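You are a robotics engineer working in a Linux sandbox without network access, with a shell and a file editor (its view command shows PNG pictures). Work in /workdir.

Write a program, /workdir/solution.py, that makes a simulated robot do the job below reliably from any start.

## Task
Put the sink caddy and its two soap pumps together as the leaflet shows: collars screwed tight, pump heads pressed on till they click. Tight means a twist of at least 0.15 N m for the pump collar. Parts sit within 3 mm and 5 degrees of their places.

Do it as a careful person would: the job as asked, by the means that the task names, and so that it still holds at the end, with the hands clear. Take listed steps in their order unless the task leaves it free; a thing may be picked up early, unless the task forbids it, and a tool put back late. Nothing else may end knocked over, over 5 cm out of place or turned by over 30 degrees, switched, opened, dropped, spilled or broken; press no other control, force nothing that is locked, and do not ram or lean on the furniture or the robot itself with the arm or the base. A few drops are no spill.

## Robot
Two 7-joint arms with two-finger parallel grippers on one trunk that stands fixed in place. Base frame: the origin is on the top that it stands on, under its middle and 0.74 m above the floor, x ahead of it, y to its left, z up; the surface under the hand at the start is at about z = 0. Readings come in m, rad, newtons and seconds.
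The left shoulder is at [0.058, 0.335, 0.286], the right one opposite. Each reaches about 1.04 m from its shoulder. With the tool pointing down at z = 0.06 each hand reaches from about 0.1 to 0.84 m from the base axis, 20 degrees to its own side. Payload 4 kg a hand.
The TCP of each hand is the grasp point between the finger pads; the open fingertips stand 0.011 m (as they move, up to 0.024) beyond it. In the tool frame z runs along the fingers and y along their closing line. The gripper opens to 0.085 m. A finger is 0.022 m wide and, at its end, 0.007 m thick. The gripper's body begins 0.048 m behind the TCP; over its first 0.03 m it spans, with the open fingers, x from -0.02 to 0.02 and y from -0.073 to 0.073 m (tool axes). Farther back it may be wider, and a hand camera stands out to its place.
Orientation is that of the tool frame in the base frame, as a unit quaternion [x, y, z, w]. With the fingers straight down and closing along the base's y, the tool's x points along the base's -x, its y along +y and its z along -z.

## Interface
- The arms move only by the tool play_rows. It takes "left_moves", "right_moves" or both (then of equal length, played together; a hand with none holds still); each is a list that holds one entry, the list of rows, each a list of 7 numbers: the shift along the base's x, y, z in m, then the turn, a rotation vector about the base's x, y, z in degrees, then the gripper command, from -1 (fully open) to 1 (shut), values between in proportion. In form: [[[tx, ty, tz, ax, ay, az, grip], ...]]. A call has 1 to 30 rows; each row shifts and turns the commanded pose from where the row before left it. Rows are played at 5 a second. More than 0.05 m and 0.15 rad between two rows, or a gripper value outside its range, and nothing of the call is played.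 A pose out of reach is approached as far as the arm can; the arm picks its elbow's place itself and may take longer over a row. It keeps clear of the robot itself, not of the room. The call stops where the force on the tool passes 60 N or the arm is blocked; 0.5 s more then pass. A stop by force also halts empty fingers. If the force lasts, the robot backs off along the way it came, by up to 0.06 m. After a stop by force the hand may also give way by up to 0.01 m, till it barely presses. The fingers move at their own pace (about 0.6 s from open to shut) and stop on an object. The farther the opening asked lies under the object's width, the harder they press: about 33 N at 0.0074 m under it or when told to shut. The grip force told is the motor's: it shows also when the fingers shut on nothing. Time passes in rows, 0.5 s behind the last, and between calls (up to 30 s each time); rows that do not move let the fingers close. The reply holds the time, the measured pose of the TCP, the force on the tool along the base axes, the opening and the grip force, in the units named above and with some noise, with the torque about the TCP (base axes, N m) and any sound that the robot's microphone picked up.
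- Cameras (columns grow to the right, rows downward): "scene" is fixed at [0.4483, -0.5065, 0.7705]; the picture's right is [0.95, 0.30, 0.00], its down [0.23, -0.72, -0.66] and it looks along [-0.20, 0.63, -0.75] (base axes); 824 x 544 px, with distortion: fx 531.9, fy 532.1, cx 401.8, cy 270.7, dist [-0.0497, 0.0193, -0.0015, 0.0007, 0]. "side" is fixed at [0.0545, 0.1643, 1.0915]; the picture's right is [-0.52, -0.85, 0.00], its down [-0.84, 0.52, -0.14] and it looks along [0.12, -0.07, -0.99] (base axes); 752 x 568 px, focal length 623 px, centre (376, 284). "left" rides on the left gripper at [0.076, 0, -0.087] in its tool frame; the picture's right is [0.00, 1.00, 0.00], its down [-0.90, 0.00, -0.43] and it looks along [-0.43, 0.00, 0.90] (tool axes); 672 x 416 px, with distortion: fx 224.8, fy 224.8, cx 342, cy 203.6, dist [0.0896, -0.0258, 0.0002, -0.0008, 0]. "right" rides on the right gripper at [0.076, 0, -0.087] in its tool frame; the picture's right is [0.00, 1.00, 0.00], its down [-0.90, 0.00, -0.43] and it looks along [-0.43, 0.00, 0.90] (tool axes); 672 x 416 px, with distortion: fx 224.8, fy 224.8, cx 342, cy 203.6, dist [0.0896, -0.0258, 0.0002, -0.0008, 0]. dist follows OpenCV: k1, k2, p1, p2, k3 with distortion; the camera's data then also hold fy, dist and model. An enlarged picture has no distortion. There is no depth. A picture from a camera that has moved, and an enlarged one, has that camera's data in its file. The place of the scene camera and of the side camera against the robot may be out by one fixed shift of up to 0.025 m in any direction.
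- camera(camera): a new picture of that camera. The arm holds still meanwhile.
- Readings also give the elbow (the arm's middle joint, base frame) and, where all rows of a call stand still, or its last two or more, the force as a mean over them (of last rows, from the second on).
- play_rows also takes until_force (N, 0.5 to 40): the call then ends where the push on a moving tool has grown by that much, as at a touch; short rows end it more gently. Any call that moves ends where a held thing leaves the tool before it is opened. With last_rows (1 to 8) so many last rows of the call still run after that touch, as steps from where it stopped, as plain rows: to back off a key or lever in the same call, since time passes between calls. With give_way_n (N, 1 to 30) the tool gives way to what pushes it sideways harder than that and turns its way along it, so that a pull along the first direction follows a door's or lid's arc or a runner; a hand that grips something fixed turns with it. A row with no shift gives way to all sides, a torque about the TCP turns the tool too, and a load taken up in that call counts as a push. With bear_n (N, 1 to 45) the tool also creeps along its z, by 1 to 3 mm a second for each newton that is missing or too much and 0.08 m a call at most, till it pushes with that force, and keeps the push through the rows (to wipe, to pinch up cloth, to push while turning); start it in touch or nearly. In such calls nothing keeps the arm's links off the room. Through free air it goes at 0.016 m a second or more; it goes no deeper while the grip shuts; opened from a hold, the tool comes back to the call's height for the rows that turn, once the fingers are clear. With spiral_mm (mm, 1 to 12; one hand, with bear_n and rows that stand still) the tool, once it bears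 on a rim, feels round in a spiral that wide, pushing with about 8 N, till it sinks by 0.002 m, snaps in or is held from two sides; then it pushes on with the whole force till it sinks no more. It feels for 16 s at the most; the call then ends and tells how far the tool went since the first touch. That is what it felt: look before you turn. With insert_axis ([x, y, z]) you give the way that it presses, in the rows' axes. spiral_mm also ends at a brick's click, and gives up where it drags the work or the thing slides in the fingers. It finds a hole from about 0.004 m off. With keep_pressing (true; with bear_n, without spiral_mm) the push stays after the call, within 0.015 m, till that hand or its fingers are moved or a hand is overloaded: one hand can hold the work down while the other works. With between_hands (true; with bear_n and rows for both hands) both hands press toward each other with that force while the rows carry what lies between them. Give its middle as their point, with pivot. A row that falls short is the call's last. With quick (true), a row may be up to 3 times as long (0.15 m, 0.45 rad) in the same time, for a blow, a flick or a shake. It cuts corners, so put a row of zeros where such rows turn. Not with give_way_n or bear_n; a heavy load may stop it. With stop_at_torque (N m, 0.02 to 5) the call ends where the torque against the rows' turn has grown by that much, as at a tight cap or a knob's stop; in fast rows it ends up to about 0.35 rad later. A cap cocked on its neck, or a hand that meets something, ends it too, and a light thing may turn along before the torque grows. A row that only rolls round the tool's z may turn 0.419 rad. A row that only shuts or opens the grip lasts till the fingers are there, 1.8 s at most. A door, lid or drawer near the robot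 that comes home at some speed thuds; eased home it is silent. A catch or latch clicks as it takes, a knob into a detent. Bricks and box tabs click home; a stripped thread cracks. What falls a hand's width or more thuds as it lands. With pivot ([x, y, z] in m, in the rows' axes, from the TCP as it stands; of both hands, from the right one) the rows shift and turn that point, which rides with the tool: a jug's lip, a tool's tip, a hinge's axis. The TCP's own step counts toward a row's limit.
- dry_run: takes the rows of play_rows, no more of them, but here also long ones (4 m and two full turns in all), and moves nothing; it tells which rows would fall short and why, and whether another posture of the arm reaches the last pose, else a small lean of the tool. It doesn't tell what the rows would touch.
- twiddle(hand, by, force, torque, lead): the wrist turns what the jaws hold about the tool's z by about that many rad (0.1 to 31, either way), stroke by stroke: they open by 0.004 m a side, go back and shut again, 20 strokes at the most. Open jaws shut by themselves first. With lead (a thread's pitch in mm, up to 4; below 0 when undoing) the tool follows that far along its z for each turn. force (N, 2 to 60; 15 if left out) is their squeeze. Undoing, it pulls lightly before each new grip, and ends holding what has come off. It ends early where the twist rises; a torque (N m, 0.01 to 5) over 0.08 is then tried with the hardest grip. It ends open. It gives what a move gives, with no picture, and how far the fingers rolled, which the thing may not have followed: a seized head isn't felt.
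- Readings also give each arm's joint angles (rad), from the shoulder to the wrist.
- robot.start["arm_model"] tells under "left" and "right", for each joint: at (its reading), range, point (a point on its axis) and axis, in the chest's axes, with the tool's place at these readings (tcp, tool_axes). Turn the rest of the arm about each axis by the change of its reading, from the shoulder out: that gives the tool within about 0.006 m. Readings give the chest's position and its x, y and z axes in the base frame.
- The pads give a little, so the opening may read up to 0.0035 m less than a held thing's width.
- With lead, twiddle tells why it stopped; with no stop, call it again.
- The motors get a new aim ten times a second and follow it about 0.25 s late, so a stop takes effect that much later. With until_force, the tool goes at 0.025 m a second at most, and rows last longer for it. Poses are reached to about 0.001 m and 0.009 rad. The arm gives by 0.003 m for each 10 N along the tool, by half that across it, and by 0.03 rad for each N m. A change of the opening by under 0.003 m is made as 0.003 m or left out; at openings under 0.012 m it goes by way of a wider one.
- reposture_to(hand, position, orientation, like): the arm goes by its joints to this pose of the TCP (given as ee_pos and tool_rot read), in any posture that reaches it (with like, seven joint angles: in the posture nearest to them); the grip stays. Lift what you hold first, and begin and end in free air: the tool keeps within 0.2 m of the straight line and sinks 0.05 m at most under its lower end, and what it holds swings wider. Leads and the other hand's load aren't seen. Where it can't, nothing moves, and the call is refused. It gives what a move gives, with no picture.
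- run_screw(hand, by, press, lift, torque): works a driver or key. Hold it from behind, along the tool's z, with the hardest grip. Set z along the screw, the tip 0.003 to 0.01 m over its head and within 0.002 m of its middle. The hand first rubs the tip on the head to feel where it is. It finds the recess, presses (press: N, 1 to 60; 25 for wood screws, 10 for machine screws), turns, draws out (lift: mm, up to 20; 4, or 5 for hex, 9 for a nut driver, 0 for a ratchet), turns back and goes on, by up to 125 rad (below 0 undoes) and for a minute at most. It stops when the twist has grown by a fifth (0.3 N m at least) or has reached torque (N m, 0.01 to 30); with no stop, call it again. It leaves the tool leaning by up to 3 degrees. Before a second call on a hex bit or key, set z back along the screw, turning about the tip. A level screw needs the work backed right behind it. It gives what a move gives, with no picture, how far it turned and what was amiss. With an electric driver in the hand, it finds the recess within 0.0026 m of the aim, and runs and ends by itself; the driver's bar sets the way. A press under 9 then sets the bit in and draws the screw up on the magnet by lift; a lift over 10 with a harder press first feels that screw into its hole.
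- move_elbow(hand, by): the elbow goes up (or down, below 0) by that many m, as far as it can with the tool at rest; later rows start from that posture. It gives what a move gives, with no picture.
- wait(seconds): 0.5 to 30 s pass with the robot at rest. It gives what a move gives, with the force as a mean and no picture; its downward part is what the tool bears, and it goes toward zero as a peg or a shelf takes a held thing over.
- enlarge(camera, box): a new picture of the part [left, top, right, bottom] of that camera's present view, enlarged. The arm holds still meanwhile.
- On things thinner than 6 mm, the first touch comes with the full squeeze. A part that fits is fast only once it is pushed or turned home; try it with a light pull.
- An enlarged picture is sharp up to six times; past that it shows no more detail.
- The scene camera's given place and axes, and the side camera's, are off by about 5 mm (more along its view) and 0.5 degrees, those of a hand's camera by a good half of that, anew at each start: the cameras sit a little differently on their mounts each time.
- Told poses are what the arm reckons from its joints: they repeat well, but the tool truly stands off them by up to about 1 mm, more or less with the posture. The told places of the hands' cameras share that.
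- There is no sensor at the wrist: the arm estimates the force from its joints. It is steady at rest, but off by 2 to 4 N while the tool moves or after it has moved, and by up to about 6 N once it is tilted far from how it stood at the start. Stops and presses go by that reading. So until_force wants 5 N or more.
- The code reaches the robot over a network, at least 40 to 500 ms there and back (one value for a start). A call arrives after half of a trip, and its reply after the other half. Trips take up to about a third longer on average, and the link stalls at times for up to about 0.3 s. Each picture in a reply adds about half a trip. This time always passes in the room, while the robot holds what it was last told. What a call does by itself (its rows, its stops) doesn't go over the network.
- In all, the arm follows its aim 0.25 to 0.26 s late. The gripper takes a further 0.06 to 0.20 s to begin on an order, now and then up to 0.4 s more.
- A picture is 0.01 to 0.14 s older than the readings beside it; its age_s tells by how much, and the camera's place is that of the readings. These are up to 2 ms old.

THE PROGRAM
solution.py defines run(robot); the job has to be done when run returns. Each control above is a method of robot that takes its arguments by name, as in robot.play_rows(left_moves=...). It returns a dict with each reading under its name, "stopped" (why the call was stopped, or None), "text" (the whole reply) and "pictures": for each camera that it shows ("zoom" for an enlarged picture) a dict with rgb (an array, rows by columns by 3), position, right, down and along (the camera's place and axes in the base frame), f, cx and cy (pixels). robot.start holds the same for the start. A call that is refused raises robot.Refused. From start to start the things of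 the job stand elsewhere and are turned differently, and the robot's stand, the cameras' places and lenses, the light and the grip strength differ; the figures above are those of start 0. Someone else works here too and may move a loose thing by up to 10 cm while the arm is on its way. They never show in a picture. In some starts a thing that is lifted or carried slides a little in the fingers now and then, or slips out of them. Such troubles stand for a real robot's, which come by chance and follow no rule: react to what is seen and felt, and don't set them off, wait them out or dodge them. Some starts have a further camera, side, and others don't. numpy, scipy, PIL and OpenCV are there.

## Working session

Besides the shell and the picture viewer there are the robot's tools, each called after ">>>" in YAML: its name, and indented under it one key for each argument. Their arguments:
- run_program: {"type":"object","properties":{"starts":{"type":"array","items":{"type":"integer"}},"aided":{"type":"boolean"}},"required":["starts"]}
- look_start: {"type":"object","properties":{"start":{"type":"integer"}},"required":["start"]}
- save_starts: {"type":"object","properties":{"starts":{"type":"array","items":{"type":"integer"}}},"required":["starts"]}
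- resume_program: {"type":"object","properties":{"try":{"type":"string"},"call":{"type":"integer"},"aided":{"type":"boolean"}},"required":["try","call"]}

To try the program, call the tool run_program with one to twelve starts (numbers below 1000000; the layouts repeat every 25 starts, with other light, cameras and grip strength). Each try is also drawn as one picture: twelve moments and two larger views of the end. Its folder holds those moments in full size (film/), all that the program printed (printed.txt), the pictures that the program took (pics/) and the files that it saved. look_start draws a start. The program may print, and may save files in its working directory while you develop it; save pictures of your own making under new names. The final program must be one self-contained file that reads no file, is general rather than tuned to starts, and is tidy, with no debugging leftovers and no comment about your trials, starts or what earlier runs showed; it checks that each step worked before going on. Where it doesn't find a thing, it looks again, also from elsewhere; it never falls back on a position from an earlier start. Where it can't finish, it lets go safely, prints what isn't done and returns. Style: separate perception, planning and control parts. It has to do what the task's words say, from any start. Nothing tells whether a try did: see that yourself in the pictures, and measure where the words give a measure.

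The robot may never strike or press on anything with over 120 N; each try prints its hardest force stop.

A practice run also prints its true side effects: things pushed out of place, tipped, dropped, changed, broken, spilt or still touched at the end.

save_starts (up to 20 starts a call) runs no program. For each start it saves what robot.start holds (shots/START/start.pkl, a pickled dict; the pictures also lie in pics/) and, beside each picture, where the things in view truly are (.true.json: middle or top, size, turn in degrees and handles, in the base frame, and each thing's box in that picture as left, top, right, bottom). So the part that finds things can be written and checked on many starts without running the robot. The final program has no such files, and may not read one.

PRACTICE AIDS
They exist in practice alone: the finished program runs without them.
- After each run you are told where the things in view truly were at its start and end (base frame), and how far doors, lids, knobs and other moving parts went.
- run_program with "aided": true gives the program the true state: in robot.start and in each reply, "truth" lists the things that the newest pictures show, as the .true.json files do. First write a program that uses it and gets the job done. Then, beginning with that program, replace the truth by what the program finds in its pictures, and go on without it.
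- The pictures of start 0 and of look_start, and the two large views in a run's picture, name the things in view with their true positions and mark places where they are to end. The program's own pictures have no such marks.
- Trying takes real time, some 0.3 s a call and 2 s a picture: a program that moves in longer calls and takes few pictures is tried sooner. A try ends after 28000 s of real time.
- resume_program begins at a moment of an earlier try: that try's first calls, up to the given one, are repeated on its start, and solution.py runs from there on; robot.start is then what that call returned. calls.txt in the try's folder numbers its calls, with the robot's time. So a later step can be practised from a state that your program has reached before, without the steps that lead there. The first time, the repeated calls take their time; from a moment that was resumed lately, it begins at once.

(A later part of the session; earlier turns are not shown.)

```bash
cd /workdir; cat src/30_world.py src/40_pictures.py
```

```text
# ======================================================================================
# What is known of the room
# ======================================================================================

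class Part:
    """One thing, on the table or in its `carrier`. While it is not `known`, `pose` is where it last was."""

    def __init__(self, shape, pose=None, carrier=None):
        self.shape, self.carrier = shape, carrier
        self.pose, self.known = pose or Pose(), pose is not None

    @property
    def middle(self):
        return self.pose.apply(self.shape.middle)

    @property
    def top(self):
        return self.pose.apply(UP * self.shape.height)

    @property
    def corners(self):
        return self.pose.apply(self.shape.corners)

    @property
    def carriers(self):
        """What it sits in, what that sits in, and so on down to the table."""
        return [self.carrier, *self.carrier.carriers] if self.carrier else []

    @property
    def exposed(self):
        """Its corners that stand out of its carriers."""
        corners = self.corners
        for carrier in self.carriers:
            corners = corners[carrier.distance(corners) > -0.001]
        return corners

    def distance(self, points):
        return self.shape.distance((points - self.pose.p) @ self.pose.R)


class World:
    """The parts, the robot's fixed body and a map of whatever else stands around."""

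    def __init__(self, shoulders, room, parts=()):
        self.shoulders, self.room, self.parts = shoulders, room, list(parts)

    def of_shape(self, shape):
        return [part for part in self.parts if part.shape is shape]

    @property
    def placed(self):
        return [part for part in self.parts if part.known]

    def family(self, part):
        """A part and all that it carries."""
        return [part, *(rider for rider in self.parts if part in rider.carriers)]

    def move(self, part, pose):
        """Notes that a part, with all that it carries, is at this pose."""
        change = pose @ part.pose.inverse()
        for member in self.family(part):
            member.pose, member.known = change @ member.pose, True

    def lose(self, part):
        for member in self.family(part):
            member.known = False

    def with_riders(self, part):
        """The shape of a part together with all that it carries."""
        members = [(member.shape, part.pose.inverse() @ member.pose) for member in self.family(part)]
        return Group(members, repeats=1) if len(members) > 1 else part.shape

    def robot_distance(self, points):
        distances = [TRUNK.distance(points), rod_distance(points, *MAST[:2]) - MAST[2]]
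        for shoulder in self.shoulders:
            distances.append(rod_distance(points, shoulder * [1, 1, 0], shoulder) - LINK_RADIUS)
            distances.append(np.linalg.norm(points - shoulder, axis=-1) - 0.075)
        return np.minimum.reduce(distances)

    def part_distance(self, points, ignore=(), within=0.08):
        """Distance to the nearest part; exact where it is under `within`."""
        nearest = np.full(points.shape[:-1], within)
        low = np.flatnonzero(points[..., 2] < 0.2 + within)
        flat, near_table = nearest.reshape(-1), points.reshape(-1, 3)[low]
        for part in self.placed:
            if part in ignore:
                continue
            offset = near_table - part.middle
            close = np.einsum("ij,ij->i", offset, offset) < (part.shape.extent + within) ** 2
            flat[low[close]] = np.minimum(flat[low[close]], part.distance(near_table[close]))
        return nearest

    def distance(self, points, ignore=()):
        """Distance to the nearest obstacle other than the table, less a margin for what is known roughly."""
        return np.minimum.reduce([self.part_distance(points, ignore), self.robot_distance(points) - 0.006,
                                  self.room.distance(points) - 0.004])


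# ======================================================================================
# Perception: pictures and the map of the room
# ======================================================================================

class Picture:
    """A picture with its camera, whose told place is put right by `correction`."""

    def __init__(self, data, correction=Pose()):
        self.rgb = data["rgb"]
        self.size = np.array(self.rgb.shape[1::-1])
        axes = Rotation.from_matrix(np.array([data["right"], data["down"], data["along"]]).T).as_matrix()
        self.camera = correction @ Pose(data["position"], axes)
        self.focal = np.array([data["f"], data.get("fy", data["f"])])
        self.centre = np.array([data["cx"], data["cy"]]) - 0.5
        self.distortion = np.array(data.get("dist", [0.0] * 5))
        self.hidden = np.zeros(self.rgb.shape[:2], bool)

    def project(self, points, camera=None):
        """Pixel of each point; far outside the picture for points that the lens cannot see."""
        camera = camera or self.camera
        local = (points - camera.p) @ camera.R
        depth = np.maximum(local[..., 2], 1e-3)
        x, y = local[..., 0] / depth, local[..., 1] / depth
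        if not self.distortion.any():
            return np.where((local[..., 2] > 1e-3)[..., None], np.stack([x, y], -1) * self.focal + self.centre, -1e4)
        r2 = np.minimum(x * x + y * y, 4.0)
        k1, k2, p1, p2, k3 = self.distortion
        radial = 1 + r2 * (k1 + r2 * (k2 + r2 * k3))
        bent = np.stack([x * radial + 2 * p1 * x * y + p2 * (r2 + 2 * x * x),
                         y * radial + 2 * p2 * x * y + p1 * (r2 + 2 * y * y)], -1)
        return np.where((r2 < 3.2)[..., None], bent * self.focal + self.centre, -1e4)

    def on_plane(self, pixels, height=0.0):
        """Where the rays through these pixels meet a level plane."""
        lens = np.array([[self.focal[0], 0, self.centre[0]], [0, self.focal[1], self.centre[1]], [0, 0, 1]])
        flat = cv2.undistortPoints(np.array(pixels, float).reshape(-1, 1, 2), lens, self.distortion)[:, 0]
        rays = np.c_[flat, np.ones(len(flat))] @ self.camera.R.T
        return self.camera.p + rays * ((height - self.camera.p[2]) / np.minimum(rays[:, 2], -0.02))[:, None]

    def pixels_per_metre(self, points):
        return self.focal[0] / np.maximum((points - self.camera.p) @ self.camera.R[:, 2], 0.02)

    def inside(self, pixels, border=1):
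        return np.all((pixels >= border) & (pixels <= self.size - 1 - border), -1)

    def lookup(self, image, pixels):
        """The image's value at each pixel, and zero outside it."""
        x, y = np.moveaxis(np.clip(np.rint(pixels), 0, self.size - 1).astype(int), -1, 0)
        inside = self.inside(pixels, 0)
        return np.where(inside if image.ndim == 2 else inside[..., None], image[y, x], image.dtype.type(0))

    def covered_by(self, solids):
        """The pixels that these convex solids, each given by its corners, cover."""
        mask = np.zeros(self.rgb.shape[:2], np.uint8)
        for corners in solids:
            pixels = self.project(corners)
            pixels = pixels[pixels[:, 0] > -9e3]
            if len(pixels) > 2:
                cv2.fillConvexPoly(mask, cv2.convexHull(np.rint(pixels).astype(np.int32)), 1)
        return mask.astype(bool)

    def smooth(self):
        return cv2.GaussianBlur(self.rgb.astype(np.float32), (0, 0), 0.8)

    def colours(self, blur=0.8):
        """Log brightness, red against blue, and green against both."""
        red, green, blue = np.moveaxis(np.log(cv2.GaussianBlur(self.rgb.astype(np.float32), (0, 0), blur) + 4), -1, 0)
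        return np.dstack([(red + green + blue) / 3, red - blue, green - (red + blue) / 2])


def disc(radius):
    return cv2.getStructuringElement(cv2.MORPH_ELLIPSE, (2 * radius + 1,) * 2)


def grown(mask, radius):
    """The mask widened by so many pixels, or narrowed for a radius under 0."""
    return (cv2.dilate if radius > 0 else cv2.erode)(mask.astype(np.uint8), disc(abs(radius))).astype(bool)


def large_patches(mask, least):
    _, labels, stats, _ = cv2.connectedComponentsWithStats(mask.astype(np.uint8), connectivity=4)
    return mask & (stats[:, cv2.CC_STAT_AREA] >= least)[labels]


def ramp(value, low, high):
    """Goes from 0 at `low` to 1 at `high`."""
    return np.clip((value - low) / (high - low), 0, 1)


class Scan:
    """A wide picture sorted into the table's warm colour, the smooth and bare part of that, and the parts' colours."""

    def __init__(self, picture):
        self.picture = picture
        colours = picture.colours()
        brightness, warmth, greenness = np.moveaxis(colours, -1, 0)
        slopes = [cv2.Sobel(picture.colours(1.0), -1, k, 1 - k, scale=1 / 8) for k in (0, 1)]
        smooth = np.linalg.norm(np.dstack(slopes), axis=-1) * np.exp(np.minimum(brightness - 4.4, 0)) < 0.035
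        tone, untinted = warmth + 0.2 * (brightness - 4.7), np.abs(greenness - 0.07) < 0.09
        counts, bins = np.histogram(tone[smooth & untinted & ~picture.hidden], np.arange(0.46, 1.0, 0.02))
        usual = bins[ndimage.gaussian_filter1d(counts.astype(float), 2).argmax()] + 0.01
        glaring = (picture.smooth[..., 0] > 244) & (warmth > 0.12) & (tone < usual + 0.22)
        wooden = ((tone > usual - 0.13) & (tone < usual + 0.22) & untinted | glaring) & ~picture.hidden
        self.table = large_patches(grown(grown(wooden, -1), 1), 500)
        self.bare = self.table & grown(grown(large_patches(self.table & smooth, 300), 2), -2)
        lighter, warmer, _ = np.moveaxis(colours - self.table_around(colours), -1, 0)
        neutral = ramp(np.abs(warmth - 0.05), 0.35, 0.15) * ramp(np.abs(greenness), 0.12, 0.06)
        self.shades = {
            "amber": ramp(warmer, 0.12, 0.35),
            "green": ramp(greenness, 0.15, 0.25) * ramp(warmth, 0.7, 0.4),
            "grey": neutral,
            "white": neutral * ramp(lighter, -0.5, -0.2),
            "black": ramp(lighter, -0.15, -0.5) * ramp(warmer, 0.15, -0.05) * ramp(np.abs(greenness), 0.16, 0.1),
            "steel": ramp(warmer, -0.04, -0.16) * ramp(warmth, -0.4, -0.2) * ramp(greenness, 0.16, 0.1) * ramp(lighter, -1, -0.6),
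            "mirror": np.maximum(neutral, 0.6 * ~self.bare * ramp(np.abs(warmer), 0.6, 0.4)),
            "wood": grown(grown(~smooth, 5), -4) * ramp(np.abs(warmer), 0.45, 0.3) * ramp(lighter, -1.1, -0.7)}

    def table_around(self, colours):
        """The colour of the bare table nearest to each pixel."""
        weighted = cv2.resize(np.dstack([colours, np.ones(self.bare.shape)]) * self.bare[..., None], None,
                              fx=0.25, fy=0.25, interpolation=cv2.INTER_AREA)
        spread = sum(cv2.GaussianBlur(weighted, (0, 0), reach) / reach ** 3 for reach in (2, 6, 18))
        return cv2.resize(spread[..., :3] / (spread[..., 3:] + 1e-12), self.picture.size)

    def share(self, shade, points):
        """The mean of a map over the last axis of these points, leaving out those that cannot be seen."""
        pixels = self.picture.project(points)
        seen = self.picture.lookup(~self.picture.hidden, pixels)
        return np.sum(self.picture.lookup(shade, pixels) * seen, -1) / np.maximum(seen.sum(-1), 0.6 * seen.shape[-1])


class Room:
    """The table's extent, the wall behind it and a height map of the things that are no parts."""

    CELL = 0.01
    ORIGIN = np.array([-0.7, -1.25, 0.0])
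    LEVELS = np.arange(0.01, 0.28, 0.02)

    def __init__(self):
        self.ground = self.ORIGIN + np.moveaxis(np.mgrid[:170, :250, :1], 0, -1)[:, :, 0] * self.CELL
        self.votes = np.zeros((2, *self.ground.shape[:2]))
        self.views, self.excused = [], []
        self.table = self.bare = self.hull = np.zeros(self.ground.shape[:2], bool)
        self.wall = (heading(0), 0.7)
        self.heights = self.field = None

    def add(self, scan, exact=True):
        """Takes in which pixels of a wide picture show the bare table."""
        picture, bare = scan.picture, scan.table
        if exact:
            self.views.append((picture, bare))
        pixels = picture.project(self.ground)
        self.votes += [picture.lookup(bare, pixels), picture.lookup(~bare & ~picture.hidden, pixels)]
        self.outline_table()

    def outline_table(self):
        """The table is the largest patch of its colour; the wall runs along its far long side."""
        seen = grown(grown(self.votes[0] > 0.5 * self.votes[1], -2), 2)
        labels, count = ndimage.label(grown(seen, 3))
        if not count:
            return
        self.bare = seen & (labels == 1 + np.argmax(np.bincount(labels.ravel())[1:]))
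        cells = np.argwhere(self.bare)[:, ::-1].astype(np.int32)
        self.hull = cv2.fillConvexPoly(np.zeros(seen.shape, np.uint8), cv2.convexHull(cells), 1).astype(bool)
        corners = cv2.boxPoints(cv2.minAreaRect(cells))
        self.table = cv2.fillConvexPoly(np.zeros(seen.shape, np.uint8), np.rint(corners).astype(np.int32), 1) > 0
        across = unit(np.r_[min(np.diff(corners[:3, ::-1], axis=0), key=np.linalg.norm), 0])
        across = across * np.sign(across[0])
        self.wall = (across, (self.ground[self.bare] @ across).max())

    def at(self, cells, points):
        """The value of a map under each point."""
        index = np.rint((points[..., :2] - self.ORIGIN[:2]) / self.CELL).astype(int)
        index = np.clip(index, 0, np.array(cells.shape[:2]) - 1)
        return cells[index[..., 0], index[..., 1]]

    def carve(self, parts):
        """Whatever hides the table in every view, and has never been taken for a part, is an obstacle."""
        self.excused += [(part.pose.apply(solid.corners())[:, None] + 0.004 * BALL).reshape(-1, 3)
                         for part in parts for solid in part.shape.solids]
        inland = grown(self.hull, -3) | self.table & (self.ground @ self.wall[0] > self.wall[1] - 0.3)
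        columns, surely_bare = self.ground[inland], self.hull & (self.votes[0] > self.votes[1])
        standing = np.ones(len(columns), bool)
        heights = np.zeros(len(columns))
        masks = [(picture, bare, ~grown(bare | picture.hidden | picture.covered_by(self.excused), 3))
                 for picture, bare in self.views]
        for level in self.LEVELS:
            points = columns[standing] + UP * level
            clear, foreign = np.zeros((2, len(points)), bool)
            for picture, bare, strange in masks:
                pixels, eye = picture.project(points), picture.camera.p
                behind = eye + (points - eye) * eye[2] / max(eye[2] - level, 0.001)
                clear |= picture.lookup(bare, pixels) & self.at(surely_bare, behind)
                foreign |= picture.lookup(strange, pixels)
            standing[standing] = ~clear & (foreign | (level > 0.04))
            heights[standing] = level + 0.01
        self.heights = np.zeros(self.table.shape)
        self.heights[inland] = heights
        solid = self.heights[..., None] > np.arange(0.005, 0.4, self.CELL)
        self.field = ndimage.distance_transform_edt(~solid, self.CELL).astype(np.float32) - self.CELL / 2

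    def distance(self, points):
        """Distance to the wall or a mapped obstacle; until the map is made, anything low may be one."""
        to_wall = self.wall[1] - points @ self.wall[0]
        if self.field is None:
            return np.minimum(to_wall, points[..., 2] - self.LEVELS[-1])
        index = np.moveaxis((points - self.ORIGIN) / self.CELL - [0, 0, 0.5], -1, 0)
        return np.minimum(to_wall, ndimage.map_coordinates(self.field, index, order=1, mode="nearest"))
```

```bash
cd /workdir; cat src/45_matching.py src/47_search.py src/50_eyes.py
```

```text
# ======================================================================================
# Perception: matching shapes to pictures
# ======================================================================================

SIGHT_STEPS = np.cumsum(np.geomspace(0.0005, 0.004, 64))


class Outline:
    """The lines of a shape that a camera sees when the shape stands at `pose`, in the shape's own frame.

    `crisp` marks the lines that show in any light: the borders of each colour and the rims of hollows.
    `inward` is the side of each border on which its colour lies, and 0 for the other lines.
    """

    def __init__(self, shape, pose, picture, others=()):
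        eye = pose.inverse().apply(picture.camera.p)
        density = picture.pixels_per_metre(pose.apply(shape.middle))
        spacing, names = max(shape.extent / 16, 4 / density), sorted(set(shape.colours))
        lines = [(*line, names.index(colour)) for solid, colour in zip(shape.solids, shape.colours)
                 for line in solid.lines(eye, spacing)]
        lines += [(*line, -1) for hollow in shape.hollows for line in hollow.lines(eye, spacing, hollow=True)]
        table = np.concatenate([np.c_[p, np.broadcast_to([*rest], (len(p), 2)), np.broadcast_to(along, p.shape)]
                                for p, along, *rest in lines])
        table = table[np.unique(table[:, :3].round(5), axis=0, return_index=True)[1]]
        pixels = picture.project(pose.apply(table[:, :3]))
        in_view = picture.inside(pixels, 3) & ~picture.lookup(picture.hidden, pixels)
        table, self.share_in_view = table[(table[:, 3] > 0) & in_view], in_view.mean()
        rays = table[:, None, :3] + unit(eye - table[:, :3])[:, None] * SIGHT_STEPS[:, None]
        blocked = shape.contains(rays).any(1)
        for other in others:
            blocked[~blocked] = other.shape.contains((other.pose.inverse() @ pose).apply(rays[~blocked]), 0.001).any(1)
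        self.points, (crispness, colour), self.tangents = table[~blocked, :3], table[~blocked, 3:5].T, table[~blocked, 5:]
        pixels, normals = self.in_picture(pose, picture)
        reach, self.inward = normals * (1.5 + 0.0012 * density), np.zeros(len(pixels))
        for index, name in enumerate(names):
            region = picture.covered_by([pose.apply(h) for h, c in zip(shape.hulls, shape.colours) if c == name])
            sides = picture.lookup(region, pixels + reach).astype(int) - picture.lookup(region, pixels - reach)
            self.inward[colour == index] = sides[colour == index]
        self.crisp = (self.inward != 0) | (crispness > 1)

    def in_picture(self, pose, picture):
        """Each point's pixel and the normal of its line there."""
        pixels = picture.project(pose.apply(self.points))
        along = unit(picture.project(pose.apply(self.points + 1e-4 * self.tangents)) - pixels)
        return pixels, along[:, ::-1] * [1, -1]


class PadOutline(Outline):
    """The edges of the two finger pads of the open hand, in the tool frame."""

    def __init__(self, shape, pose, picture, others=()):
        ends = np.concatenate([PAD_EDGES, PAD_EDGES * [1, -1, 1]])
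        table = np.array([[*(a + share * (b - a)), *unit(b - a)]
                          for a, b in ends for share in stations(np.linalg.norm(b - a), 0.0012)])
        table = table[picture.inside(picture.project(pose.apply(table[:, :3])), 3)]
        self.points, self.tangents = table[:, :3], table[:, 3:]
        self.crisp, self.inward = np.ones(len(table), bool), np.zeros(len(table))


def clarity_of(across, along, brightness):
    """How much a change of colour across a line, against that along it, looks like an edge, from 0 to 1."""
    contrast = (across / (1.2 + 0.012 * brightness)) ** 2
    return contrast / (1 + contrast) * across ** 2 / (across ** 2 + 4 * along ** 2 + 1e-6)


@functools.lru_cache(maxsize=3)
def edge_maps(picture, tolerance):
    """For eight directions, how clear an edge lies within so many pixels of each pixel."""
    dx, dy = (cv2.Sobel(picture.smooth, -1, k, 1 - k, scale=1 / 8) for k in (1, 0))
    xx, xy, yy = (cv2.blur((a * b).sum(-1), (2, 2), anchor=(0, 0)) for a, b in ((dx, dx), (dx, dy), (dy, dy)))
    brightness, maps = picture.smooth.mean(-1), []
    for angle in np.arange(8) * math.pi / 8:
        across = np.maximum(xx * math.cos(angle) ** 2 + xy * math.sin(2 * angle) + yy * math.sin(angle) ** 2, 0)
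        clarity = clarity_of(np.sqrt(across), np.sqrt(np.maximum(xx + yy - across, 0)), 2 * brightness) * ~picture.hidden
        maps.append(cv2.GaussianBlur(cv2.dilate(clarity, disc(max(1, tolerance - 1))), (0, 0), tolerance / 2))
    return np.array(maps)


def edge_scores(picture, lines, pose, R, p, tolerance):
    """How well the outline, taken at `pose`, meets edges when it is put at each of the poses (R, p)."""
    normals = lines.in_picture(pose, picture)[1][lines.crisp]
    bins = np.rint(np.arctan2(normals[:, 1], normals[:, 0]) * 8 / math.pi).astype(int) % 8
    maps = edge_maps(picture, int(np.clip(tolerance * picture.pixels_per_metre(pose.p), 1, 12) + 0.5))
    scores = np.zeros(len(p))
    for rows in np.array_split(np.arange(len(p)), 1 + len(p) // 1500):
        pixels = picture.project(lines.points[lines.crisp] @ R[rows].transpose(0, 2, 1) + p[rows, None])
        x, y = np.moveaxis(np.clip(pixels + 0.5, 0, picture.size - 1).astype(int), -1, 0)
        scores[rows] = np.sum(maps[bins, y, x] * picture.inside(pixels), 1) / (len(bins) + 3)
    return scores


def nearest_edges(picture, pixels, normals, window):
    """How far along each normal the likeliest edge lies, and how clear it is, from 0 to 1."""
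    step = max(0.7, window / 10)
    offsets = np.arange(-math.ceil(window / step) - 2, math.ceil(window / step) + 3) * step
    grid = pixels[:, None, None] + normals[:, None, None] * offsets[:, None] \
        + (normals[:, ::-1] * [1, -1])[:, None, None] * np.linspace(-3, 3, 4)[:, None, None]
    strips = cv2.remap(picture.smooth, grid.reshape(len(pixels), -1, 2).astype(np.float32), None, cv2.INTER_LINEAR,
                       borderMode=cv2.BORDER_REPLICATE).reshape(len(pixels), 4, -1, 3)
    profile = strips.mean(1)
    across = np.linalg.norm(profile[:, 2:] - profile[:, :-2], axis=-1) / (2 * step)
    along = np.linalg.norm(strips[:, 2:].mean(1) - strips[:, :2].mean(1), axis=-1)[:, 1:-1] / 4
    clarity = clarity_of(across, along, profile[:, 1:-1].mean(-1))
    peaks = (across[:, 1:-1] >= across[:, :-2]) & (across[:, 1:-1] > across[:, 2:])
    merit = peaks * (clarity * across ** 0.25)[:, 1:-1] * np.exp(-(offsets[2:-2] / window) ** 2)
    rows, best = np.arange(len(pixels)), merit.argmax(1) + 1
    before, at, after = (across[rows, best + k] for k in (-1, 0, 1))
    between = np.clip((before - after) / np.minimum(2 * (before + after - 2 * at), -1e-6), -0.5, 0.5)
    return offsets[best + 1] + between * step, clarity[rows, best] * (merit.max(1) > 0)


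class Belief:
    """Where a part is expected, and how far it may be off: `shift` along and `spin` about the axes of `frame`."""

    def __init__(self, pose, frame, shift, spin):
        self.pose, self.frame, self.spread = pose, frame, np.r_[shift, np.radians(spin)] + 1e-6

    @classmethod
    def resting(cls, shape, pose, slack, lean=0.2, height=0.001):
        """For a part that stands or lies, and whose outline may be off by `slack`."""
        axis = pose.R[:, 2]
        frame = upright(pose.apply(shape.middle), math.atan2(axis[1], axis[0]))
        swing = math.degrees(slack / shape.extent)
        if abs(axis[2]) > 0.9:
            return cls(pose, frame, [slack, slack, height], [lean, lean, swing * bool(shape.repeats)])
        return cls(pose, frame, [slack, slack, height], [4 * (shape is HEAD), 1.5, swing])

    def moved(self, change):
        """The pose after a change (shift, rotation vector) within the frame."""
        return self.frame @ Pose(change[:3], Rotation.from_rotvec(change[3:]).as_matrix()) @ self.frame.inverse() @ self.pose

    def spread_of_poses(self, shift_step, spin_step):
        """Changes at even steps over all that is likely, with the poses (R, p) that they give."""
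        steps = np.repeat([shift_step, spin_step], 3)
        counts = np.floor(2.5 * self.spread / steps + 0.3)
        changes = np.stack(np.meshgrid(*(np.arange(-n, n + 1) for n in counts)), -1).reshape(-1, 6) * steps
        changes = changes[np.sum((changes / self.spread) ** 2, 1) < 9]
        turns, local = Rotation.from_rotvec(changes[:, 3:]).as_matrix(), self.frame.inverse() @ self.pose
        return changes, self.frame.R @ turns @ local.R, self.frame.apply(turns @ local.p + changes[:, :3])


class Match:
    """A shape fitted to the edges in some pictures; `support` is the share of its crisp lines that show."""

    def __init__(self, shape, belief, pictures, others=(), window=0.002, change=np.zeros(6), outline=Outline):
        self.shape, self.change, self.support, self.swell = shape, np.array(change, float), 0.0, 0.0
        self.pose, self.supports = belief.moved(self.change), {}
        for stage, share in enumerate((1, 0.7, 0.5, 0.35, 0.25, 0.2)):
            if stage % 3 == 0:
                self.views = [(picture, outline(shape, self.pose, picture, others)) for picture in pictures]
                self.views = [(picture, lines) for picture, lines in self.views if len(lines.points) > 8]
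            if not self.views:
                return
            self.improve(belief, window * share)
        shown = {picture: self.agreement(picture, lines) for picture, lines in self.views}
        self.supports = {picture: lines.sum() / (len(lines) + 3) for picture, lines in shown.items()}
        self.support = sum(lines.sum() for lines in shown.values()) / (sum(map(len, shown.values())) + 3)

    def improve(self, belief, window):
        """One robust least-squares step; a seventh unknown lets all borders swell or shrink alike."""
        nudged = [belief.moved(self.change + 1e-5 * axis) for axis in np.eye(6)]
        slopes, misses, weights, scales = [], [], [], []
        for picture, lines in self.views:
            pixels, normals = lines.in_picture(self.pose, picture)
            density = picture.pixels_per_metre(self.pose.apply(lines.points.mean(0)))
            reach, swelling = max(2.0, window * density), -lines.inward * density
            miss, clarity = nearest_edges(picture, pixels + normals * swelling[:, None] * self.swell, normals, reach)
            moves = np.stack([picture.project(pose.apply(lines.points)) - pixels for pose in nudged], 1)
            slopes.append(np.c_[np.sum(moves * normals[:, None], -1) / 1e-5, swelling])
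            misses.append(miss)
            weights.append(clarity * np.where(lines.crisp, 1, 0.3) * 25 / len(miss) / (0.3 + reach / 10) ** 2)
            scales.append(np.full(len(miss), reach / 3))
        slopes, misses, weights, scales = map(np.concatenate, (slopes, misses, weights, scales))
        prior, state, step = np.diag(np.r_[belief.spread, 0.0001] ** -2.0), np.r_[self.change, self.swell], np.zeros(7)
        for _ in range(5):
            weighted = slopes.T * (weights / (1 + ((misses - slopes @ step) / scales) ** 2) ** 2)
            step = np.linalg.solve(weighted @ slopes + prior, weighted @ misses - prior @ state)
        self.change, self.swell = (state + step)[:6], np.clip((state + step)[6], -0.0003, 0.0003)
        self.pose = belief.moved(self.change)

    def agreement(self, picture, lines):
        """How well each crisp point of the outline lies on an edge."""
        pixels, normals = lines.in_picture(self.pose, picture)
        density = picture.pixels_per_metre(self.pose.apply(lines.points.mean(0)))
        tolerance, swelling = 0.8 + 0.0002 * density, -lines.inward * density * self.swell
        miss, clarity = nearest_edges(picture, pixels + normals * swelling[:, None], normals, 2 * tolerance)
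        return (clarity * np.exp(-(miss / tolerance) ** 4))[lines.crisp]


def best_match(shape, belief, pictures, others=(), tolerance=0.001, outline=Outline, tries=4):
    """The best fit of the shape among the poses that the belief allows."""
    changes, R, p = belief.spread_of_poses(1.2 * tolerance, 1.5 * tolerance / shape.extent)
    scores = -0.01 * np.sum((changes / belief.spread) ** 2, 1)
    for picture in pictures:
        lines = outline(shape, belief.pose, picture, others)
        scores += edge_scores(picture, lines, belief.pose, R, p, tolerance) / len(pictures)
    matches = []
    for _ in range(tries):
        best = scores.argmax()
        if matches and scores[best] < 0.75 * top:
            break
        top = top if matches else scores[best]
        matches.append(Match(shape, belief, pictures, others, 1.5 * tolerance, changes[best], outline))
        apart = np.linalg.norm((changes - changes[best]) * np.repeat([1, shape.extent], 3), axis=1)
        scores[apart < 3 * tolerance] = -1
    return max(matches, key=lambda match: match.support - 0.01 * np.sum((match.change / belief.spread) ** 2))


# ======================================================================================
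# Perception: finding parts on the table
# ======================================================================================

class Sighting:
    """A pose at which a part seems to lie, and how strong the evidence for that is."""

    def __init__(self, shape, pose, score):
        self.shape, self.pose, self.score = shape, pose, score

    @property
    def middle(self):
        return self.pose.apply(self.shape.middle)

    def is_like(self, other):
        return (self.shape.name == other.shape.name and np.linalg.norm(self.middle - other.middle) < 0.012
                and self.pose.R[:, 2] @ other.pose.R[:, 2] > 0.8)


def places_with_colour(scan, shape, rest, spots):
    """Rows (x, y, 0, heading, merit) for where the resting shape would show its colours amid bare table."""
    flesh = {colour: rest.apply(points) for colour, points in sorted(shape.flesh.items(), key=lambda item: item[0] == "wood")}
    for colour, points in flesh.items():
        inmost = min(points, key=lambda point: math.hypot(*point[:2]))
        pixels = 1 + int(math.hypot(*inmost[:2]) * scan.picture.focal[0] / (scan.picture.camera.p[2] - inmost[2]))
        spots = spots[scan.picture.lookup(grown(scan.shades[colour] > 0.4, pixels), scan.picture.project(spots + UP * inmost[2]))]
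    footprint = rest.apply(shape.corners) * [1, 1, 0]
    around = np.array([footprint[np.argmax(footprint @ heading(a))] + 0.01 * heading(a) for a in np.arange(12) * math.pi / 6])
    repeats = shape.repeats if abs(rest.R[2, 2]) > 0.99 else 1
    count = math.ceil(2 * math.pi / repeats * np.linalg.norm(footprint, axis=1).max() / 0.008) if repeats else 1
    found = []
    for yaw in np.arange(count) * 2 * math.pi / (count * max(repeats, 1)):
        R, near, merit = turn(UP, yaw), spots, np.ones(len(spots))
        for colour, points in flesh.items():
            for some, least in ((points[:3], 0.25), (points, 0.45)):
                share = scan.share(scan.shades[colour], near[:, None] + some @ R.T)
                near, merit, share = (x[share > least] for x in (near, merit, share))
            merit = np.minimum(merit, share)
        ring = near[:, None] + around @ R.T
        merit *= ramp(scan.share(scan.table, ring), 0.1, 0.6) * (1 - scan.share(scan.shades[next(iter(flesh))], ring))
        found.append(np.c_[near, np.full(len(near), yaw), merit][merit > 0.15])
    return np.concatenate(found)


def sightings(scan, shape, rest, spots):
    """Where a wide picture suggests that the shape lies in this resting pose, best first."""
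    places = places_with_colour(scan, shape, rest, spots)
    R = turn(UP, places[:, 3]).reshape(-1, 3, 3)
    R, p = R @ rest.R, places[:, :3] + R @ rest.p
    merits, scores = places[:, 4], np.zeros(len(places))
    _, patches = np.unique(np.rint(places[:, :4] / [0.08, 0.08, 1, 1]), axis=0, return_inverse=True)
    for patch in sorted(set(patches), key=lambda k: -merits[patches == k].max())[:50]:
        rows = np.flatnonzero(patches == patch)
        pose = Pose(*(x[rows[merits[rows].argmax()]] for x in (p, R)))
        lines = Outline(shape, pose, scan.picture)
        scores[rows] = edge_scores(scan.picture, lines, pose, R[rows], p[rows], 0.004) * np.sqrt(merits[rows])
    found = []
    while len(scores) and scores.max() > 0.15 and len(found) < 8:
        best = scores.argmax()
        found.append(Sighting(shape, Pose(p[best], R[best]), scores[best]))
        scores[np.linalg.norm(places[:, :2] - places[best, :2], axis=1) < shape.extent] = 0
    return found


# ======================================================================================
# Perception: taking pictures and telling what they show
# ======================================================================================

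class Eyes:
    """Takes pictures with the hand cameras and marks where the robot itself is in the way."""

    def __init__(self, robot, arms, world):
        self.robot, self.arms, self.world = robot, arms, world
        self.mounts = {arm.side: Pose() for arm in arms}
        self.lenses = {}
        for arm in arms:
            lens = Picture(robot.start["pictures"][arm.side])
            self.lenses[arm.side] = (lens, arm.pose.inverse() @ lens.camera)
        for name in set(robot.start["pictures"]) - set(self.mounts):
            world.room.add(Scan(self.develop(robot.start["pictures"][name])), exact=False)

    def calibrate(self, arm):
        """Finds how the camera really sits on the hand, from the pads of the open fingers; tells whether it did."""
        pads = [arm.pose.apply(PAD_EDGES * [1, side, 1]) for side in (-1, 1)]
        pictures = [self.close(arm, pad, 0.012, masked=False) for pad in pads]
        lens, camera = self.lenses[arm.side]
        belief = Belief(arm.pose, arm.pose @ Pose(camera.p), [0.003] * 3, [0.35] * 3)
        match = best_match(BRUSH, belief, pictures, tolerance=0.0007, outline=PadOutline)
        if match.support > 0.6:
            self.mounts[arm.side] = match.pose.inverse() @ arm.pose
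            self.lenses[arm.side] = (lens, self.mounts[arm.side] @ camera)
        return match.support > 0.6

    def robot_solids(self, viewer=None):
        """Corner points of convex solids that together cover the robot and what it holds."""
        balls = [(np.add(MAST[0], s * np.subtract(MAST[1], MAST[0])), MAST[2] + 0.01) for s in np.linspace(0, 1, 30)]
        solids = [solid.corners() for solid in TRUNK.solids]
        for arm in self.arms:
            shoulder, own = arm.kinematics.shoulder, arm is viewer
            balls += [(shoulder * [1, 1, s], LINK_RADIUS + 0.008) for s in np.linspace(0.1, 1, 8)] + [(shoulder, 0.08)]
            centres, radii, _ = Planner.body(arm, arm.joints[None], arm.opening, tool=arm.pose)
            balls += [(c, r + (0.001 if own else 0.008)) for c, r in zip(centres[0], radii)
                      if not own or r > 0.05 or (r < 0.021 and (c - arm.pose.p) @ arm.pose.R[:, 0] < 0.02)]
            if arm.held:
                solids += [(arm.carried.apply(hull)[:, None] + 0.002 * BALL).reshape(-1, 3) for hull in arm.held.shape.hulls]
        return solids + [centre + radius * BALL for centre, radius in balls]

    def develop(self, data, arm=None, masked=True):
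        picture = Picture(data, arm.pose @ self.mounts[arm.side] @ arm.pose.inverse() if arm else Pose())
        if masked:
            picture.hidden = grown(picture.covered_by(self.robot_solids(arm)), 2)
        return picture

    def scan(self, arm):
        """A wide picture, sorted by colour, which also goes into the map of the room."""
        scan = Scan(self.develop(self.robot.camera(camera=arm.side)["pictures"][arm.side], arm))
        self.world.room.add(scan)
        return scan

    def where(self, arm, points, tool=None):
        """Pixels of points in the wide picture that the hand's camera would take from this tool pose."""
        lens, camera = self.lenses[arm.side]
        return lens.project(points, (tool or arm.pose) @ camera)

    def close(self, arm, points, margin=0.01, masked=True):
        """An enlarged picture that takes in these points with a margin in metres, or None if out of view."""
        lens, _ = self.lenses[arm.side]
        pixels = self.where(arm, (np.reshape(points, (-1, 1, 3)) + margin * BALL).reshape(-1, 3))
        pixels = pixels[pixels[:, 0] > -9e3]
        if not len(pixels) or not lens.inside(pixels.mean(0), 4):
            return None
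        low, high = np.maximum(pixels.min(0), 0), np.minimum(pixels.max(0), lens.size)
        half = lens.size / 2 * np.clip(((high - low) / lens.size).max(), 1 / 7, 1)
        middle = np.clip((low + high) / 2, half, lens.size - half)
        box = np.rint(np.r_[middle - half, middle + half]).astype(int).tolist()
        return self.develop(self.robot.enlarge(camera=arm.side, box=box)["pictures"]["zoom"], arm, masked)


class Inspector:
    """Tells from pictures what lies where, and keeps the world up to date."""

    SURE = 0.5
    SEEN = 0.3
    LEAN = {BARREL: 1.0, PLUNGER: 2.0, COLLAR: 1.0, HEAD: 1.0, BRUSH: 1.0}

    def __init__(self, eyes, world):
        self.eyes, self.world = eyes, world
        self.rejected = []

    def neighbours(self, point, besides=()):
        """The parts that may hide something at this point."""
        return [part for part in self.world.placed
                if part not in besides and np.linalg.norm(part.middle - point) < part.shape.extent + 0.12]

    def spots_in(self, picture, spacing):
        """Points of the table that a picture shows steeply enough."""
        steps = np.arange(-0.55, 0.55, spacing)
        spots = np.stack(np.meshgrid(steps, steps, [0]), -1).reshape(-1, 3) + picture.camera.p * [1, 1, 0]
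        spots = spots[(unit(picture.camera.p - spots)[:, 2] > 0.6) & picture.inside(picture.project(spots))]
        return spots[self.world.room.at(self.world.room.table, spots)]

    def bear_out(self, arm, sighting):
        """The exact pose of a sighted part if a closer look shows that it is one, else None."""
        shape = sighting.shape
        picture = self.eyes.close(arm, sighting.pose.apply(shape.corners), 0.015)
        belief = Belief.resting(shape, sighting.pose, max(0.004, shape.extent / 20))
        match = picture and best_match(shape, belief, [picture], self.neighbours(sighting.middle), max(0.0012, shape.extent / 40))
        if match and match.support > self.SURE and match.views[0][1].share_in_view > 0.55:
            return match.pose
        self.rejected.append(sighting)
        return None

    def identify(self, arm, scan, parts, fallen):
        """Gives like parts the poses that a wide picture suggests and a closer look bears out."""
        shape = self.world.with_riders(parts[0])
        rests = shape.rests if fallen else shape.rests[:1]
        spots = self.spots_in(scan.picture, 0.004 if shape.extent < 0.06 else 0.007)
        looks = len(parts) + len(rests) + 1
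        for sighting in sorted((s for rest in rests for s in sightings(scan, shape, rest, spots)), key=lambda s: -s.score):
            refusals = sum(sighting.is_like(earlier) for earlier in self.rejected)
            taken = any(part.distance(sighting.middle) < 0.004 for part in self.world.placed)
            if parts and looks and refusals < 2 and not taken:
                looks -= 1
                pose = self.bear_out(arm, sighting)
                if pose:
                    self.world.move(parts.pop(), pose)

    def look_for(self, arm, parts, fallen):
        """Looks in a wide picture for these parts, standing or also `fallen` over; gives that picture."""
        scan = self.eyes.scan(arm)
        for shape in dict.fromkeys(part.shape for part in parts):
            self.identify(arm, scan, [part for part in parts if part.shape is shape], fallen)
        return scan.picture

    def measure(self, part, pictures, slack=0.003, height=0.001):
        """Fits a part near where it is believed to be. Tells whether the last picture shows it there,
        and gives None if that picture cannot tell."""
        others = self.neighbours(part.middle, [part])
        if not pictures[-1] or Outline(part.shape, part.pose, pictures[-1], others).crisp.sum() < 15:
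            return None
        belief = Belief.resting(part.shape, part.pose, slack, self.LEAN.get(part.shape, 0.2) if part.carrier else 0.2, height)
        match = best_match(part.shape, belief, [picture for picture in pictures if picture], others)
        if match.supports.get(pictures[-1], 0) < self.SEEN:
            return False
        self.world.move(part, match.pose)
        return True

    def measure_held(self, arm):
        """Finds how the held part sits between the fingers, where it may have slid."""
        shape, pose = arm.held.shape, arm.carried
        picture = self.eyes.close(arm, pose.apply(shape.corners), 0.01, masked=False)
        tip, y = fingertip(shape.width), shape.width / 2 - 0.0005
        pads = [Block((-0.011, y, tip - 0.04), (0.011, y + 0.02, tip)).hull() * [1, side, 1] for side in (-1, 1)]
        picture.hidden = picture.covered_by([arm.pose.apply(pad) for pad in pads])
        grip, sideways = arm.pose @ Pose(pad_centre(shape)), 0.0005 + 0.004 * abs(arm.pose.R[2, 0])
        firm = best_match(shape, Belief(pose, grip, [0.0004, 0.0002, 0.0006], [0.2, 0.4, 0.5]), [picture], tries=1)
        slid = best_match(shape, Belief(pose, grip, [sideways, 0.0002, 0.0045], [0.2, 2.0, 0.5]), [picture])
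        match = slid if slid.support > firm.support + 0.05 else firm
        if match.support > self.SEEN:
            arm.in_hand = arm.pose.inverse() @ match.pose
```

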